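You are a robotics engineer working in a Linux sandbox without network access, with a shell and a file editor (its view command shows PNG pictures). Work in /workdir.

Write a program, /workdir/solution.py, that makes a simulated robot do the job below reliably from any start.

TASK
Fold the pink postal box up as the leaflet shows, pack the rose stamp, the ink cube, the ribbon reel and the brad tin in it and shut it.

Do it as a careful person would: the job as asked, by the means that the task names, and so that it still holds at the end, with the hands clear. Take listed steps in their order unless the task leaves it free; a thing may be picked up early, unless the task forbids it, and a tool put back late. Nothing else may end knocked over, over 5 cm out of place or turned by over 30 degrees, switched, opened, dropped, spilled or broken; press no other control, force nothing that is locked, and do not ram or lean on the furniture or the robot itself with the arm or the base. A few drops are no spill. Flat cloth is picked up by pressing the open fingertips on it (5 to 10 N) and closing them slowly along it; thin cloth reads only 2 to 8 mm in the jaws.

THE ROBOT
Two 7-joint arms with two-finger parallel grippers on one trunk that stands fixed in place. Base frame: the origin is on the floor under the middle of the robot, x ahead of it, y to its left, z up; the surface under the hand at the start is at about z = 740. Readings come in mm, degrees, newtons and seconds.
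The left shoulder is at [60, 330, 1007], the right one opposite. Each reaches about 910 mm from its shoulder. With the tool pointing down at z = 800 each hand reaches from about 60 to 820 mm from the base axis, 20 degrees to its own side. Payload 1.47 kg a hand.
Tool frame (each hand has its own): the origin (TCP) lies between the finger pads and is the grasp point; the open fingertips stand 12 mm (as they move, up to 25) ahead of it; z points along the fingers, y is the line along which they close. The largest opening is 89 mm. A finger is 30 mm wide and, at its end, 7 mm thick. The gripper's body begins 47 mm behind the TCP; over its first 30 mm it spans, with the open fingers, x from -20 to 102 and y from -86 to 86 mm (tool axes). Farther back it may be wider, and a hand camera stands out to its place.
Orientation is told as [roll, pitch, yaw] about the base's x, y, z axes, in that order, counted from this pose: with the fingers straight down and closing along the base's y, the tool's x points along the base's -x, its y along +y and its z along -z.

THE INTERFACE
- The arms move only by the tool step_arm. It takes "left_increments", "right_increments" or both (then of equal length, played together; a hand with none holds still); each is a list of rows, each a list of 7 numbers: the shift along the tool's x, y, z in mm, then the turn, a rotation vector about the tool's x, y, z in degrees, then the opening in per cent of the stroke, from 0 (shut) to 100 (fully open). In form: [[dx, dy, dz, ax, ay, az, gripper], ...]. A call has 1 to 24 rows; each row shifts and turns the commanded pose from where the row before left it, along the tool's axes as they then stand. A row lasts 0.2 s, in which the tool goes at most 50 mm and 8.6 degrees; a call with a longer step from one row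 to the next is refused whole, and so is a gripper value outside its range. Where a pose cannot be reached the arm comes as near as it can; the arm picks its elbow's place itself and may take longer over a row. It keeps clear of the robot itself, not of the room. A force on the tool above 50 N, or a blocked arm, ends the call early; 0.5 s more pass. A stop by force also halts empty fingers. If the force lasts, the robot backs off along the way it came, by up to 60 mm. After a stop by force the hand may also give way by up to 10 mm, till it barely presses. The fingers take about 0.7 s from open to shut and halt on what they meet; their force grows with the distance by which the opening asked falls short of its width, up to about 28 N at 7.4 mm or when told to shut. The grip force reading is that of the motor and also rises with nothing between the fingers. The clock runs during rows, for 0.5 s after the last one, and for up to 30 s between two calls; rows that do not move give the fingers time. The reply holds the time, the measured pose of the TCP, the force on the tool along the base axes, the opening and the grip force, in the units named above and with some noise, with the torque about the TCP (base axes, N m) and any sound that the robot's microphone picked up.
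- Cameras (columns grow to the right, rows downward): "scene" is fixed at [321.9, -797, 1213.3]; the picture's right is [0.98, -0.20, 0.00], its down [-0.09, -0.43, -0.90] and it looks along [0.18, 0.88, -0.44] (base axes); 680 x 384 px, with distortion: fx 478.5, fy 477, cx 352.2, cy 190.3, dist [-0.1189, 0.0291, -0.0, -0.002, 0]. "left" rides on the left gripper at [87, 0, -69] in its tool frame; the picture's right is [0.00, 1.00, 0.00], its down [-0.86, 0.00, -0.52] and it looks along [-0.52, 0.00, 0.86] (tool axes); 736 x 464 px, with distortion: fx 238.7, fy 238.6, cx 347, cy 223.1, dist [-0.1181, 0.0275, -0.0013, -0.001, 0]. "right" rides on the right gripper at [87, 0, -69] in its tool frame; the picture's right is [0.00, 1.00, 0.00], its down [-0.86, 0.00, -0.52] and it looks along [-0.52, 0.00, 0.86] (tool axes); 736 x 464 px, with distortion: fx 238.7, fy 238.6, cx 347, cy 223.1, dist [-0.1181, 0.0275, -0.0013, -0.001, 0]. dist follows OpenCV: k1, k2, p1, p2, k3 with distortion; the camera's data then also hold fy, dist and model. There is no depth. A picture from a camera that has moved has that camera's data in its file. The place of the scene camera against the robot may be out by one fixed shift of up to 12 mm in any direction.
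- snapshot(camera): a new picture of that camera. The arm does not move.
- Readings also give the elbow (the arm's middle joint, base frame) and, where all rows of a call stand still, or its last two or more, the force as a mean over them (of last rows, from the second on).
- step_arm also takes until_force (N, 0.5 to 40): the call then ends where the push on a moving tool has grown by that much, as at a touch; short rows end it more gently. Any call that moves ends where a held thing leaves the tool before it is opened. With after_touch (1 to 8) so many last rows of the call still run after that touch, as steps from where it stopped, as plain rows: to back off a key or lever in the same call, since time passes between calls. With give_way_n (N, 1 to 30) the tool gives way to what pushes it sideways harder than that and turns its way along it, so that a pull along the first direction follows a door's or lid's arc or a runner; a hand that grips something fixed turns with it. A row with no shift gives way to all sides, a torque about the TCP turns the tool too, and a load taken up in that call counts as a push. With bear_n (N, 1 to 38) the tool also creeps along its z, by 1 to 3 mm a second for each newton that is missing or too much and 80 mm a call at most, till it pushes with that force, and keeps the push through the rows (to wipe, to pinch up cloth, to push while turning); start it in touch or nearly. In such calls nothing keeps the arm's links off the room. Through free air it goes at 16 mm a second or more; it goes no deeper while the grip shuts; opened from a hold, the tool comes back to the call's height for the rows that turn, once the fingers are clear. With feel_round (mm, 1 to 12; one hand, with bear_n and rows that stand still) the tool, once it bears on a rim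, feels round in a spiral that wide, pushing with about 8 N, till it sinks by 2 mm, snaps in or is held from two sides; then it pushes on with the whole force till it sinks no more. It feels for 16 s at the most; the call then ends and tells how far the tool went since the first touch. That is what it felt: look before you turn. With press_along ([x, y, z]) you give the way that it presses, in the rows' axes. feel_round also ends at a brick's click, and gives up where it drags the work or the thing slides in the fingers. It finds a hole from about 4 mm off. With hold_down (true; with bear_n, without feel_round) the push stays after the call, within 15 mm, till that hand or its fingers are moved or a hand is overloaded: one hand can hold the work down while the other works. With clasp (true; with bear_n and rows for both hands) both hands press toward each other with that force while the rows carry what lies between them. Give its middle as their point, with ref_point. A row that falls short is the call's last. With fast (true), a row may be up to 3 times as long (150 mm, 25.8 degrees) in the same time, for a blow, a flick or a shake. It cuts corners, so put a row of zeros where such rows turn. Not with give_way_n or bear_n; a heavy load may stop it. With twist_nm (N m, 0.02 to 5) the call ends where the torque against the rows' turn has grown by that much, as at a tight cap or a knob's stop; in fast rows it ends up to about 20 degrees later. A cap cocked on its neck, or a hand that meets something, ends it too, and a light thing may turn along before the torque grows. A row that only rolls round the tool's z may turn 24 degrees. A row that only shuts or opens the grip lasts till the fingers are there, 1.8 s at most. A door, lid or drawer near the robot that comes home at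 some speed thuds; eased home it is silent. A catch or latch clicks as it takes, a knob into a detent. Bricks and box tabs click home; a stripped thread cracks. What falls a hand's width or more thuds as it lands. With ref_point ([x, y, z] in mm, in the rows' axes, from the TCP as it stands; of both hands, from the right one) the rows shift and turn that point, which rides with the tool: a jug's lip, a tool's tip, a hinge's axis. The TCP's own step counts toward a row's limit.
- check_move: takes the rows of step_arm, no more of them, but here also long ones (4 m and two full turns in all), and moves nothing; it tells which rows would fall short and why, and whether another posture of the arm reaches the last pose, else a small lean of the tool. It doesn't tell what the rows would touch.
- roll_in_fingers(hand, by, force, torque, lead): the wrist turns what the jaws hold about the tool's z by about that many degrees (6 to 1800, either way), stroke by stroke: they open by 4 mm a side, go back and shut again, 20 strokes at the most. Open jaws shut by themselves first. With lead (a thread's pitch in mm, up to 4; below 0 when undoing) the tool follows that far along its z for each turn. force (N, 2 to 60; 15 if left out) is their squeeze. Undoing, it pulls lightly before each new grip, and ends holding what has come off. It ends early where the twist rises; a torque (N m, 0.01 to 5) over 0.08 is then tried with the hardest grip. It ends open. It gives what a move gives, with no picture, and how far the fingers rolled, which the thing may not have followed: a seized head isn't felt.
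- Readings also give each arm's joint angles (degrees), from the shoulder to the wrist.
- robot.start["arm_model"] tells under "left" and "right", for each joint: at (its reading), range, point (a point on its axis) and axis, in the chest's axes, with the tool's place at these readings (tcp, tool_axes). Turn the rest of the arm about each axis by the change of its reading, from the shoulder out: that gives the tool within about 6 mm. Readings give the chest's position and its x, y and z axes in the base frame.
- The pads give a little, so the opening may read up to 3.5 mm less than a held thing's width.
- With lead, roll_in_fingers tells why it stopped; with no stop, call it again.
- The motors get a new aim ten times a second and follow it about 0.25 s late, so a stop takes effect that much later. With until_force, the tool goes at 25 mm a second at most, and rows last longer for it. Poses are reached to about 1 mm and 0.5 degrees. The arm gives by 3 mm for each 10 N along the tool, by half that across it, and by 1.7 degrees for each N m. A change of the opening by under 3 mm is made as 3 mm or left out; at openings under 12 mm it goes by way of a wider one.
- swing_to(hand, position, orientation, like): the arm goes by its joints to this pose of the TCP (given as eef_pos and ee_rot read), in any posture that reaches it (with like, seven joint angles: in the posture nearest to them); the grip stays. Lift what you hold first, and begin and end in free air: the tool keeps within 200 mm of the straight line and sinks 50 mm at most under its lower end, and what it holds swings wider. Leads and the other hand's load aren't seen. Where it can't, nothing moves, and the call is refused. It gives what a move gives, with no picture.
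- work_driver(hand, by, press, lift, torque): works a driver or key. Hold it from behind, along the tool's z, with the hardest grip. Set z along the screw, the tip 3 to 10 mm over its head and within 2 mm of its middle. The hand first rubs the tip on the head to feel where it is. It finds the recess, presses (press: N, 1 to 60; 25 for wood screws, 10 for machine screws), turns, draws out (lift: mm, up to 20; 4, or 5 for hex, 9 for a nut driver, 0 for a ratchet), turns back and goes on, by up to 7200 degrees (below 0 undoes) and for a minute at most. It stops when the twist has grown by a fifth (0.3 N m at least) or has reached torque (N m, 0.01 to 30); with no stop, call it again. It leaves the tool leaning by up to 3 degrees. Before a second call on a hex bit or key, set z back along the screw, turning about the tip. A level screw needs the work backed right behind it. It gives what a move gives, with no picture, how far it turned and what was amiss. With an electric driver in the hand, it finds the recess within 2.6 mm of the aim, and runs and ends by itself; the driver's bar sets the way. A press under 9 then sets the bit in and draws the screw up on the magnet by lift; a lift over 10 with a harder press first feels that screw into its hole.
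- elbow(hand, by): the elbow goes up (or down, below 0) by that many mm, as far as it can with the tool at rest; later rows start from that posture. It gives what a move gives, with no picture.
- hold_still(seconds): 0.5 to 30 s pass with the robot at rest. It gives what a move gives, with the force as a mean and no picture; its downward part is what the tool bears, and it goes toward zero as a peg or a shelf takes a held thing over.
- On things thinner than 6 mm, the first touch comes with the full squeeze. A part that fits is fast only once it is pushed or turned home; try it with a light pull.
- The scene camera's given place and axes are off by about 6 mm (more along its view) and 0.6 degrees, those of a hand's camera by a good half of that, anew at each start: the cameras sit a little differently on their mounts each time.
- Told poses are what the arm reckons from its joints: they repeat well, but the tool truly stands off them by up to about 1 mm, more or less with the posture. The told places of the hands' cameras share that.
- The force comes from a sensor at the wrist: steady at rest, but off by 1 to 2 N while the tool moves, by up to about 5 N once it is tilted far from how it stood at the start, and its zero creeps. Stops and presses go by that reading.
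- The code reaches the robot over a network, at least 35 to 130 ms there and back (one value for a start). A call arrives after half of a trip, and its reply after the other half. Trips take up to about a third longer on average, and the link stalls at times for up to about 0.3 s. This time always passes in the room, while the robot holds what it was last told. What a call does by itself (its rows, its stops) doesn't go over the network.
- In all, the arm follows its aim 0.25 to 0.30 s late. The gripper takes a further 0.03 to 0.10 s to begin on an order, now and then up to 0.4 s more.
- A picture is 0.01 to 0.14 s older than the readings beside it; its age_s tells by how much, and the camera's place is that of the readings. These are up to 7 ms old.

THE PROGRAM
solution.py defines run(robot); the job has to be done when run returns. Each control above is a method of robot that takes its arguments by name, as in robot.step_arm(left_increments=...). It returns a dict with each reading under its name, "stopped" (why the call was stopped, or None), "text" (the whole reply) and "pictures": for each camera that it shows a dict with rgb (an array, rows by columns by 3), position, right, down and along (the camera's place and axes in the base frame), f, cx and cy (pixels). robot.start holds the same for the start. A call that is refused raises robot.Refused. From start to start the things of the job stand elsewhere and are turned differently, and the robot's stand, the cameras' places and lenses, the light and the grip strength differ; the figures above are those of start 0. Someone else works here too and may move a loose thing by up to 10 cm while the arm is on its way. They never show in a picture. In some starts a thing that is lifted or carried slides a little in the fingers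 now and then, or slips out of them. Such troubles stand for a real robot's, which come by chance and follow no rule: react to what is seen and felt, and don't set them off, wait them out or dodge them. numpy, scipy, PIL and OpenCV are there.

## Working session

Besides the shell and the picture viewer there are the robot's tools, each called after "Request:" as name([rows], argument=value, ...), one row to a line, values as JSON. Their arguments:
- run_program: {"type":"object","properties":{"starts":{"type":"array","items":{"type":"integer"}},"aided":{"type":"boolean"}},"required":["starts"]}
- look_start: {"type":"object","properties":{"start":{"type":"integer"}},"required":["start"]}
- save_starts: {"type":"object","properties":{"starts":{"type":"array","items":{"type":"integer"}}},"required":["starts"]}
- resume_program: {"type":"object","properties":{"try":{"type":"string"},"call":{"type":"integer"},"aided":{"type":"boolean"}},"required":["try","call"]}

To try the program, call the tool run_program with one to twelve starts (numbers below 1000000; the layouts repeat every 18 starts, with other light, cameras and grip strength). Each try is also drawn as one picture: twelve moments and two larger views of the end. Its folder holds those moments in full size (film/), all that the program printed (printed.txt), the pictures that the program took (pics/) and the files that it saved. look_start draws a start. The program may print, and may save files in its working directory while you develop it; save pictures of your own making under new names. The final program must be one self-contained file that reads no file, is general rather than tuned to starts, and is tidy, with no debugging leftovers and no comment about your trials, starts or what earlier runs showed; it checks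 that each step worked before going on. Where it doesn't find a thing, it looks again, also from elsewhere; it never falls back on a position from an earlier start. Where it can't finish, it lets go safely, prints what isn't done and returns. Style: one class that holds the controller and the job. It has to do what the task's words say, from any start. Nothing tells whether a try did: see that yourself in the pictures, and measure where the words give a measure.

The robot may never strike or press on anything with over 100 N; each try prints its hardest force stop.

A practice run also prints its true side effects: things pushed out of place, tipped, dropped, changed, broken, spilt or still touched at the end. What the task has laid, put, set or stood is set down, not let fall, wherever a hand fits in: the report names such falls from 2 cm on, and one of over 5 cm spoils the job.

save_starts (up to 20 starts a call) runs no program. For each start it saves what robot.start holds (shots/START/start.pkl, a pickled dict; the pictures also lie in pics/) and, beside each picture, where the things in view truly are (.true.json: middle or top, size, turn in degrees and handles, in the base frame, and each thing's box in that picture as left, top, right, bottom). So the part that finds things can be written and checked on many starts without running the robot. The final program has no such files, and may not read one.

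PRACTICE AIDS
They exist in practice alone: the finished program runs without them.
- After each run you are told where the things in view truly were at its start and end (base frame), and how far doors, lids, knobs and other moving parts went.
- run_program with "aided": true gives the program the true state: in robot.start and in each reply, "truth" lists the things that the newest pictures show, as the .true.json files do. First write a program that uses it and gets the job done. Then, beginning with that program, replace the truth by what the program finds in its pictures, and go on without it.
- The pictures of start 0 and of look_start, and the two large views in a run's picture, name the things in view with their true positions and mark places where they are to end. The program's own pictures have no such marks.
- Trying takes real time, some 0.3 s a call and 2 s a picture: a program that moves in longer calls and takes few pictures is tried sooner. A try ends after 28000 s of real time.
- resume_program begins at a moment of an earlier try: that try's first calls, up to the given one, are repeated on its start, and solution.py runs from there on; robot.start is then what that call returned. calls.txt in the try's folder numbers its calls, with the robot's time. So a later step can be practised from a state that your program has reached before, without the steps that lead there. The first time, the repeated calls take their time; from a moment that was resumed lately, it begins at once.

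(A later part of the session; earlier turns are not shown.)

```bash
cd /workdir; ls; wc dev/*.py
```

```text
dev
pics
runs
shots
solution.py
start0
   10    90   580 dev/arm.py
  255  2634 16200 dev/base.py
   29   295  1667 dev/cam.py
   25   313  1892 dev/e.py
   24   168  1157 dev/e_ab.py
   19    53   947 dev/fitk.py
   29   238  2025 dev/mock.py
   23   100  1620 dev/reach.py
   12    30   601 dev/rec.py
  426  3921 26689 total
```

```bash
cd /workdir; cat dev/base.py
```

```text
import numpy as np, cv2
from scipy.spatial.transform import Rotation as Rot
np.set_printoptions(suppress=True, precision=1, linewidth=200)
R0 = np.diag([-1.0, 1.0, -1.0])
V = lambda *a: np.array(a, float)
def rot_of(rpy):
    return Rot.from_euler('xyz', rpy, degrees=True).as_matrix() @ R0
def rpy_of(R):
    return Rot.from_matrix(R @ R0.T).as_euler('xyz', degrees=True)
def rv(axis, deg):
    return Rot.from_rotvec(np.array(axis, float) * np.radians(deg)).as_matrix()
def tipz(g):
    return float(np.interp(g, [0, 25, 50, 75, 100], [24.5, 25.3, 23.8, 19.6, 12.2]))
def cs(a):
    return np.cos(np.radians(a)), np.sin(np.radians(a))
ARM = {'left': {'axis': [[0.0, 0.0, -1.0], [0.9191, 0.3941, 0.0], [0.1286, -0.2998, -0.9453], [0.424, 0.8783, -0.2209], [-0.8705, 0.4625, 0.1681], [0.4691, 0.8831, -0.0002], [0.0004, 0.0, 1.0]], 'point': [[60.0, 330.0, 0.0], [60.0, 330.0, 0.0], [22.3, 417.8, 277.0], [69.4, 398.3, 289.6], [386.9, 249.3, 306.5], [386.9, 249.3, 306.5], [454.0, 213.6, 209.4]], 'at': [66.79, -19.04, -42.62, 114.17, -12.94, 80.34, -151.99]}, 'right': {'axis': [[0.0, 0.0, 1.0], [-0.9932, 0.1162, 0.0], [-0.0366, -0.3127, 0.9492], [-0.5571, 0.7949, 0.2404], [0.7657, 0.6037, -0.2219], [-0.6191, 0.7853, 0.0003], [-0.0003, 0.0002, -1.0]], 'point': [[60.0, -330.0, 0.0], [60.0, -330.0, 0.0],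 [49.3, -421.6, 278.1], [92.8, -394.3, 288.8], [380.0, -192.2, 286.0], [380.0, -192.2, 286.0], [439.7, -145.2, 189.0]], 'at': [83.33, -18.35, -49.79, 115.3, -14.25, 77.19, -141.75]}}
class Stop(Exception): pass
class Base:
    """box frame: x away from robot side, y toward front wall, z above table"""
    def __init__(s, robot):
        s.r = robot; s.last = robot.start
        s.g = {h: round(min(100, s.last[h + '_grip_width'] / .887)) for h in ('left', 'right')}
        s.cmd = {h: s.pose(h) for h in s.g}
        s.T = {}; s.mute = []; s.rec = []; s.m = None
        s.locate()
    def pose(s, h):
        return np.array(s.last[h + '_eef_pos'], float), rot_of(s.last[h + '_ee_rot'])
    def truth(s, cam=None):
        r = s.r.snapshot(camera=cam) if cam else s.last
        for t in r.get('truth', []): s.T[t['name'].replace('pink postal box ', '')] = t
        return r
    def angles(s, cam=None):
        seen = {}
        for c in (['left', 'right', 'scene'] if cam == 'all' else [cam]):
            seen.update({t['name']: t for t in s.truth(c)['truth']})
        b = s.T['pink postal box']
        return ' '.join(f"{''.join(w[0] for w in t['name'].split()[3:]).replace('l','lid',t['name'].endswith('lid'))}={t['now']:.0f}" for _, t in sorted(seen.items()) if 'now' in t and 'postal' in t['name'] and abs(t['now']) > .6 and not any(w in t['name'] for w in s.mute)) + f" box {b['centre'][0]:.0f},{b['centre'][1]:.0f},{b['centre'][2]:.0f} {b['yaw']:.0f} t{b['tilt']}"
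    def locate(s, cam=None):
        s.truth(cam)
        if 'pink postal box' not in s.T: s.truth('scene')
        t = s.T['pink postal box']; s.frame(t['centre'], t['yaw'])
    def frame(s, c, yaw):
        if s.m is None:
            s.m = 1 if np.cos(np.radians(yaw)) < 0 else -1
            s.F, s.K = ('left', 'right')[::s.m]; s.M = np.diag([1.0, s.m, 1.0])
        s.o = np.array([c[0], c[1], 740.0]); s.B = rv([0, 0, 1], yaw - 180 * (s.m > 0)) @ s.M
    def tool(s, yaw=0, lean=(0, 0)):
        """lean: degrees that the wrist leans toward box +x, +y"""
        a = np.hypot(*lean)
        L = rv([-lean[1] / a, lean[0] / a, 0], a) if a else np.eye(3)
        return L @ rv([0, 0, 1], yaw) @ R0
    def W(s, h, p, R, g=None, ref=(0, 0, 0)):
        """world waypoint with the tip point (plus ref in tool axes) at box point p"""
        g = s.g[h] if g is None else g
        return (s.o + s.B @ (np.array(p, float) - R @ (np.array(ref) + [0, 0, tipz(g)])), s.B @ R @ s.M, g)
    def tip(s, h, ref=(0, 0, 0), cmd=False):
        p, R = s.cmd[h] if cmd else s.pose(h)
        return s.B.T @ (p + R @ s.M @ (np.array(ref) + [0, 0, tipz(s.g[h] if cmd else s.last[h + '_grip_width'] / .887)]) - s.o)
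    def force(s, h):
        return s.B.T @ np.array(s.last[h + '_wrist_force'])
    def dense(s, h, wps, step=45, turn=8):
        out = []; p0, Ra = s.cmd[h]; g0 = s.g[h]
        for p, R, g in wps:
            r = Rot.from_matrix(Ra.T @ R).as_rotvec()
            n = int(max(1, np.ceil(np.linalg.norm(p - p0) / step), np.ceil(np.degrees(np.linalg.norm(r)) / turn)))
            out += [(p0 + (p - p0) * i / n, Ra @ Rot.from_rotvec(r * i / n).as_matrix(), g) for i in range(1, n + 1)]
            p0, Ra = p, R
        return out
    def play(s, paths, step=45, turn=8, **kw):
        paths = {h: s.dense(h, w, step, turn) for h, w in paths.items()}
        n = max(map(len, paths.values()))
        paths = {h: w + [w[-1]] * (n - len(w)) for h, w in paths.items()}
        for i in range(0, n, 24):
            args = {}
            for h, w in paths.items():
                rows = []; p0, Ra = s.cmd[h]
                for p, R, g in w[i:i + 24]:
                    rows.append([float(v) for v in (*(Ra.T @ (p - p0)), *Rot.from_matrix(Ra.T @ R).as_rotvec(degrees=True), g)])
                    p0, Ra = p, R
                s.cmd[h] = (p0, Ra); s.g[h] = g
                args[h + '_increments'] = rows
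            s.last = s.r.step_arm(**args, **kw)
            if not s.last['stopped'] and 'bear_n' not in kw:
                for h in paths: s.rec.append((h, s.cmd[h], s.pose(h), s.last[h + '_wrist_force'], s.last[h + '_moment'], s.last[h + '_joint angles']))
            if s.last['stopped'] or 'bear_n' in kw:
                for h in (s.g if s.last['stopped'] else paths): s.cmd[h] = s.pose(h)
            if s.last['stopped']:
                if 'as much as was asked' not in s.last['stopped']: print('STOP', s.last['stopped']); raise Stop
                break
        for h in paths:
            e = np.linalg.norm(s.cmd[h][0] - s.pose(h)[0])
            if e > 32: print('SHORT', h, round(e), s.last['text'].split('chest axes')[-1][60:300].replace('\n', ' '))
        return s.last['stopped']
    def go(s, h, p, R, g=None, ref=(0, 0, 0), **kw):
        return s.play({h: [s.W(h, p, R, g, ref)]}, **kw)
    def path(s, h, ps, R, g=None, ref=(0, 0, 0), **kw):
        return s.play({h: [s.W(h, p, R, g, ref) for p in ps]}, **kw)
    def rel(s, h, d, g=None, **kw):
        p, R = s.cmd[h]
        return s.play({h: [(p + s.B @ np.array(d, float), R, s.g[h] if g is None else g)]}, **kw)
    def still(s, h, n=3, g=None, **kw):
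        return s.play({h: [(*s.cmd[h], s.g[h] if g is None else g)] * n}, **kw)
    def wait(s, t):
        s.last = s.r.hold_still(seconds=t)
    def sync(s, h):
        s.still(h, 2); s.cmd[h] = s.pose(h)
    def bear(s, h, n, along=(0, 0, -1)):
        s.still(h, 6, bear_n=n, hold_down=True, press_along=[float(v) for v in s.cmd[h][1].T @ s.B @ np.array(along, float)])
    def log(s, tag, h, ref=(0, 0, 0), cam=None):
        o = 'left' if h == 'right' else 'right'
        print(f"{tag} t{s.last['t']:.0f} {h[0]} tip{s.tip(h, ref)} F{s.force(h)} w{s.last[h + '_grip_width']} oF{s.force(o)} | {s.angles(cam)}")

    # ---- primitives
    def other(s, h): return 'left' if h == 'right' else 'right'
    def give(s, h, f):
        """world deflection of the tip under box-frame force f on the tool"""
        m = s.r.start['arm_model'][h] if 'arm_model' in s.r.start else ARM[h]
        R, t, J = np.eye(3), V(*s.last['chest position']), []
        p, Rt = s.pose(h); tip = p + Rt[:, 2] * 24
        for a, p, q0, q in zip(m['axis'], m['point'], m['at'], s.last[h + '_joint angles']):
            a, p = R @ a, R @ p + t
            D = rv(a, q - q0); R, t = D @ R, D @ (t - p) + p
            J.append(np.cross(a, tip - p))
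        J = np.array(J); k = V(1700, 1100, 760, 850, 420, 600, 600) * 1000
        return (J.T / k @ J + .14 * np.eye(3)) @ s.B @ f
    def loaded(s, h, w, f):
        return (w[0] - s.give(h, f), w[1], w[2])
    def bearing(s, h, f):
        return s.loaded(h, (*s.cmd[h], s.g[h]), V(*f) - s.force(h))
    def hold(s, h, xy, side, lean=40, high=70):
        R = s.tool(0, (0, lean * side))
        s.path(h, [[*xy, high], [*xy, 12]], R, 0)
        s.rel(h, [0, 0, -16], step=4, until_force=3)
        s.play({h: [s.bearing(h, (0, 0, 26))]}, step=5)
        for _ in range(2): s.play({h: [s.bearing(h, (0, 0, 30))]})
        s.log('hold', h)
    def release(s, h, up=70):
        p, R = s.pose(h)
        s.play({h: [(p + V(0, 0, 3), s.cmd[h][1], 0), (p + V(0, 0, up), s.cmd[h][1], 0)]})
    pad = False
    def panel(s, h, hinge, out, R):
        """returns tip(t, z): waypoint with the finger's face t mm outward of the hinge, its lowest corner at z"""
        out = V(*out, 0); ref = np.round(R.T @ -out) * V(15, -44.35 if s.pad else 7, 0)
        ref = ref - (ref == 0) * np.sign(R[2].round(2)) * V(15, 7, 0)
        side = R @ ref - (R @ ref @ out) * out; side[2] = 0
        return (lambda t, z: s.W(h, V(*hinge, z) + out * t + side, R, 100 * s.pad, ref)), out, ref
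    def lift(s, h, hinge, out, r, R, N=13, top=34, high=80, M=190):
        at, out, ref = s.panel(h, hinge, out, R); o = s.other(h); Z = V(0, 0, 1)
        where = lambda: ((s.tip(h, ref) - V(*hinge, 0)) @ out, s.tip(h, ref)[2])
        s.play({h: [at(r + 5, high), at(r + 5, 8), at(r + 5, 3.5), at(r + 5, 3.5)]}); f0 = s.force(h)
        bias = where()[1] - 3.5
        for z in (.3, -.9, -2.1, -3.3):
            s.play({h: [at(r + 5, z - bias)] * 2}, step=3)
            if (s.force(h) - f0)[2] > 1.5: break
        ft = (s.force(h) - f0)[2]; z = where()[1] + .35 + .03 * ft
        s.play({h: [at(r + 5, z - bias), at(r + 3, z - bias)]})
        for t in (r, r - 2, r - 4, r - 6):
            bias += .7 * (where()[1] - z)
            s.play({h: [at(t + 1, z - bias), at(t - 1, z - bias)]})
            if (s.force(h) - f0) @ out > 1.5: break
        t = t0 = where()[0]; z1 = where()[1]; z -= bias
        def low(w, f):
            d = -s.give(h, f); d[2] *= .6 if d[2] > 0 else .9
            return (w[0] + d, *w[1:])
        s.play({h: [low(at(t - x, z), out * N * x) for x in (.6, 1)], o: [s.bearing(o, -out * N * x + Z * 30) for x in (.3, .45)]})
        f = s.force(h) - f0; t, zz = where()
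        t -= .25 * (N - f @ out)
        def arc(a):
            c, n = cs(a); T = M * min(1, a / 18) / r
            return s.loaded(h, at(t - r + r * c, z + r * n), (out * c + Z * n) * N + (out * n - Z * c) * T)
        s.play({h: [arc(a) for a in np.linspace(0, top, int(top / 6.5) + 1)[1:]]})
        s.brief(f' lift z{z + bias:.1f} b{bias:.1f} ft{ft:.0f} t{t0:.1f} {t:.1f} dz{z1 - z - bias:.1f},{zz - z - bias:.1f} pre{f @ out:.1f},{f[2]:.1f}', h, out, ref, hinge)
        s.play({h: [at(t + 9, r * cs(top)[1] - 4), at(t + 9, 7)], o: [s.bearing(o, Z * 30)]})
        return t0 - r, z + .3
    def brief(s, tag, h, out, ref, hinge):
        p = s.tip(h, ref) - V(*hinge, 0); f = s.force(h)
        print(f"{tag} t{s.last['t']:.0f} p{p @ out:.1f},{p[2]:.1f} F{f @ out:.1f},{f[2]:.1f} | {s.angles()}")
    def sweep(s, h, hinge, out, r, R, amax, hold, dt, z0, deep=9, r2=None):
        at, out, ref = s.panel(h, hinge, out, R); r2 = r2 or r - 13
        def P(a, push=True):
            c, n = cs(a); f = out * np.interp(a, [10, 30, 50, 90], [9, 9, 5, 4]) * push
            if a <= 90: return s.loaded(h, at(dt + r * c + 1.5 * n - np.interp(a, [30, 60], [2, 0]), max(z0, r * n - deep)), f)
            q = np.interp(a, [90, 110], [r - deep, r2]); f = (out * n - V(0, 0, c)) * np.interp(a, [90, 160], [5, 9]) * push
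            return s.loaded(h, at(dt + q * c + 1.5 * n, 1.5 + q * n - 1.5 * c), f)
        s.brief(' rest', h, out, ref, hinge)
        s.play({h: [at(dt + r + 5, z0 + .5), at(dt + r, z0 + .5)] + [P(a) for a in [12, 19, 26, 34, 42, 52]]}); s.brief(' half', h, out, ref, hinge)
        if s.force(h) @ out < 1.5:
            s.play({h: [at(r * .6, r + 10), at(r + 8, r + 10)]}); return False
        s.play({h: [P(a) for a in [64, 77, 90, *np.linspace(90, amax, int((amax - 90) / 12) + 2)[1:]]]})
        s.wait(hold); s.brief(' held', h, out, ref, hinge)
        s.play({h: [P(a, False) for a in [*np.linspace(amax, 105, 4)[1:], 98, 92, 86, 80, 70]] + [at(r * cs(70)[0] + 6, 75)]})
        return True
    def fold(s, h, hinge, out, r, R, amax, hold, M=190, r2=None, N=13):
        for k in range(3):
            s.locate(); dt, z = s.lift(h, hinge, out, r, R, M=M, N=N); s.locate(); dt = 0
            if s.sweep(h, hinge, out, r, R, amax, hold, dt, z, r2=r2): print('DONE', k, s.angles()); return
        raise Stop
    def ear(s, h, sx, sy, emax, hold, R, repush=False):
        H = V(85 * sx, 78.3 * sy)
        def P(e, z=19):
            c, n = cs(e); d = V(-sx * n, sy * c); nn = V(sx * c, sy * n)
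            return [*(H + d * 36 + nn * (1.5 + 15 * abs(c) + 12 * abs(n))), z]
        s.path(h, [P(-35, 80), P(-35, 27)] + [P(e, np.interp(e, [0, 60], [27, 19])) for e in np.linspace(0, emax, 11)], R, 0)
        s.wait(hold); s.log(' held', h)
        ps = [P(e) for e in np.linspace(emax, 65, 5)[1:]]
        if repush: ps += [[sx * 120, sy * 118, 32], [sx * 122, sy * 60, 38]] + [[sx * x, sy * 60, 38] for x in (106, 99, 95, 95, 99, 103, 112)]
        s.path(h, ps + [[*ps[-1][:2], 80]], R, 0)
    def news(s):
        return ' '.join(f'{k}={s.last[k]}' for k in s.last if k not in s.r.start and 'mean' not in k and 'allow' not in k)
    def front(s, h, x=-30):
        R = s.tool(0); at, out, ref = s.panel(h, (x, 0), (0, 1), R); o = s.other(h); Z = V(0, 0, 1)
        s.play({h: [at(y, z) for y, z in [(192, 6), (183, 8), (176, 13), (167, 17), (154, 18), (143, 20)]]}); s.log(' curl', h, ref)
        def arc(a):
            c, n = cs(a); r = np.interp(a, [18, 41, 70], [63, 65, 68])
            return s.loaded(h, at(81.5 + r * c, 1.5 + r * n), (out * n - Z * c) * 3.5)
        s.play({h: [arc(a) for a in (25, 33, 42, 55, 68, 81)]}); s.log(' up', h, ref)
        R = s.tool(0, (-15, 0))
        def grip(y_in, z, gap):
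            return s.W(h, [x, y_in + gap / 2, z + 4], R, gap / .887)
        def skin(phi, q):
            c, n = cs(phi)
            return 80 - q * n + 1.5 * c, 59 + q * c + 1.5 * n
        y, z = skin(75, 38)
        s.play({h: [grip(77, 72, 0), grip(62, 72, 0), grip(y + 7, z, 0)]}); s.log(' over', h, ref)
        s.play({h: [grip(y + 7, z, g) for g in (9, 18, 27, 36, 45)]}); s.log(' open', h)
        for phi, q, yo in [(95, 33, 95), (115, 33, 92), (135, 34, 86), (155, 35, 84)]:
            y, z = skin(phi, q); s.play({h: [grip(y, z, yo - y)]}, step=6); s.log(f' roll {phi}', h)
            if s.force(h)[2] > 22: return
        s.play({h: [grip(67, 24, 16)]}, step=3); s.log(' near', h)
        s.rel(o, [0, 0, 50]); s.sync(o)
        Rk = s.tool(-90, (0, -20))
        s.path(o, [[50, -10, 90]], s.tool(-45, (0, -30)), 0); s.path(o, [[58, 40, 85], [58, 78, 70], [58, 78, 62]], Rk, 0); s.log(' k', o)
        for z, f, gap in [(58, 8, 15), (56, 16, 13), (55, 22, 11), (54, 26, 9), (54, 30, 0), (54, 36, 0)]:
            s.play({o: [s.loaded(o, s.W(o, [58, 78, z], Rk, 0), Z * f)] * 2, h: [grip(83 - max(gap, 10) + (max(gap, 10) - gap) / 2, z - 35, gap)] * 2}); s.log(f' press {f}', o); print(s.last[h + '_grip_width'], s.news())
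        s.truth(h); s.truth(o)
        s.rel(o, [0, -20, 60]); s.log(' k off', h)
        s.still(h, 2, g=35); s.rel(h, [0, 0, 80])
def run(robot):
    import pickle
    b = Base(robot)
    try: job(b, robot, b.F, b.K)
    except Stop: b.log('stopped', b.F); b.log('stopped', b.K)
    finally: pickle.dump(b.rec, open('rec.pkl', 'wb'))
def lidf(beta, lam):
    c, n = cs(beta); H = V(0, -81.5 - 51.1 * c, 1.5 + 51.1 * n); c, n = cs(beta + lam)
    return H, V(0, -c, n), V(0, n, c)
def axes(x, z): return np.stack([x, np.cross(z, x), z], 1)
def corner(R, d): return np.sign((R.T @ d).round(3)) * V(15, 7, 0)
X, Y, Z = np.eye(3)
def vee(b, K, beta, lam, xo, s=120, psi=None):
    H, e, n = lidf(beta, lam); th = 180 - beta - lam; m = th - (min(50, th) if psi is None else psi)
    ca, sa = cs(17); cm, sm = cs(m); u = X * ca + n * sa; z0 = n * ca - X * sa
    R = axes(e * cm + z0 * sm, z0 * cm - e * sm)
    p = H + e * s - n * 1.5 + X * (xo - 88.7 * ca) - R[:, 0] * 15 * np.clip(m / 5, -1, 1) + e * 15 * np.clip(m / 5, -1, 1) * cm
    return b.W(K, p + 44.35 * u, R, 100)
```

```bash
cd /workdir; cat dev/e.py; echo ------; cat dev/e_ab.py
```

```text
def job(b, robot, F, K):
    b.mute = ['ear', 'front', 'inner', 'top', 'side']
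    b.locate(K); RF = b.tool(0)
    v = lambda A, xo=113, s=120: vee(b, K, min(A, 88), max(0, A - 88), xo, s)
    b.play({F: [b.W(F, [0, 78.3, 22], RF, 35)],
            K: [b.W(K, [0, -330, 230], b.tool(-180, (0, -20)), 100), b.W(K, [60, -370, 150], b.tool(-90, (15, -50)), 100), v(22, s=200)]})
    b.still(F, 3, g=0); b.play({F: [b.bearing(F, Z * 8)]})
    b.play({K: [v(22)] + [v(A) for A in range(30, 115, 7)]}); b.wait(5); b.log('114', K, cam='all')
    b.play({K: [v(A) for A in (104, 94, 84, 74, 64, 54)]}); b.log('rest', K, cam='all')
    def split(A):
        beta = min(87, 50 + .62 * (A - 66)); return beta, A - beta
    b.still(F, 2, g=35); b.go(F, [0, 78.3, 100], RF)
    RF = b.tool(45, (-18, 15)); ref = corner(RF, X)
    def push(A, x):
        H, e, n = lidf(*split(A)); return b.W(F, H + e * 115 + n * 25 - X * x, RF, 0, ref)
    A0 = 76
    b.play({F: [b.W(F, [-140, 20, 150], b.tool(20, (-10, 10)), 0), push(A0, 140), push(A0, 113)], K: [vee(b, K, *split(A), 113) for A in (62, 70, A0)]}); b.log('F ready', F, cam='all')
    sq = lambda A, x, f: {F: b.loaded(F, push(A, x), -X * f), K: b.loaded(K, vee(b, K, *split(A), x), X * f)}
    def both(ws, **kw): b.play({h: [w[h] for w in ws] for h in (F, K)}, **kw)
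    both([sq(A0, x, f) for x, f in [(103, 0), (95, 1), (88, 2), (82, 4), (78, 5), (75.5, 5.5)]]); b.log('squeezed', F, cam='all')
    for As in [(82, 88, 94, 100), (106, 112, 118, 124), (128, 132, 136, 140), (144, 148, 152, 155, 158)]:
        both([sq(A, 75.5, 5.5) for A in As]); b.log(f'{As[-1]}', F, cam='all')
    both([sq(158, x, f) for x, f in [(80, 2), (88, 0)]]); b.log('loose', F, cam='all')
    b.rel(F, [-30, 20, 40]); b.rel(K, [0, -4, 10]); b.log('K up 10', K, cam='all')
    b.rel(K, [0, -20, 50]); b.log('K up', K, cam='all'); b.wait(10); b.log('later', K, cam='all')
------
def job(b, robot, F, K):
    c = b.T['pink postal box']['centre']; amax = {439: 152, 452: 160}.get(round(c[0]), 168)
    R = b.tool(-90); R0_ = b.tool(0)
    b.play({F: [b.W(F, [0, 25, 120], b.tool(0, (0, 40)), 0)], K: [b.W(K, [-150, -40, 120], R, 0)]})
    b.hold(F, (0, 25), 1)
    for sx in (-1, 1):
        b.locate()
        if sx > 0: b.path(K, [[-120, -100, 90], [120, -100, 90]], R)
        for k in range(3):
            b.lift(K, (81.5 * sx, -35), (sx, 0), 51, R); b.locate()
            if b.sweep(K, (81.5 * sx, -48), (sx, 0), 51, R, amax, 5): break
        else: return
        b.log('SIDE', K)
    for sx in (1, -1):
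        b.locate(); b.ear(K, sx, -1, 160, 4, b.tool(0, (0, -10))); b.log('EAR', K)
    b.locate(); b.hold(K, (0, -40), -1, high=90); b.release(F, 90)
    for sx in (1, -1):
        b.locate(); b.ear(F, sx, 1, 155, 4, b.tool(0, (0, 10)), True); b.log('EAR', F)
    b.go(F, [-100, 130, 100], R0_); b.go(F, [0, 190, 80], R0_)
    b.locate(F)
    b.lift(F, (0, 136), (0, 1), 51.5, R0_, N=13, top=53, k=5.5)
    b.log('FRONT', F); b.locate()
    b.front(F)
    b.still(F, 2, g=40); b.rel(F, [0, 0, 90]); b.log('END', F, cam='all')
```

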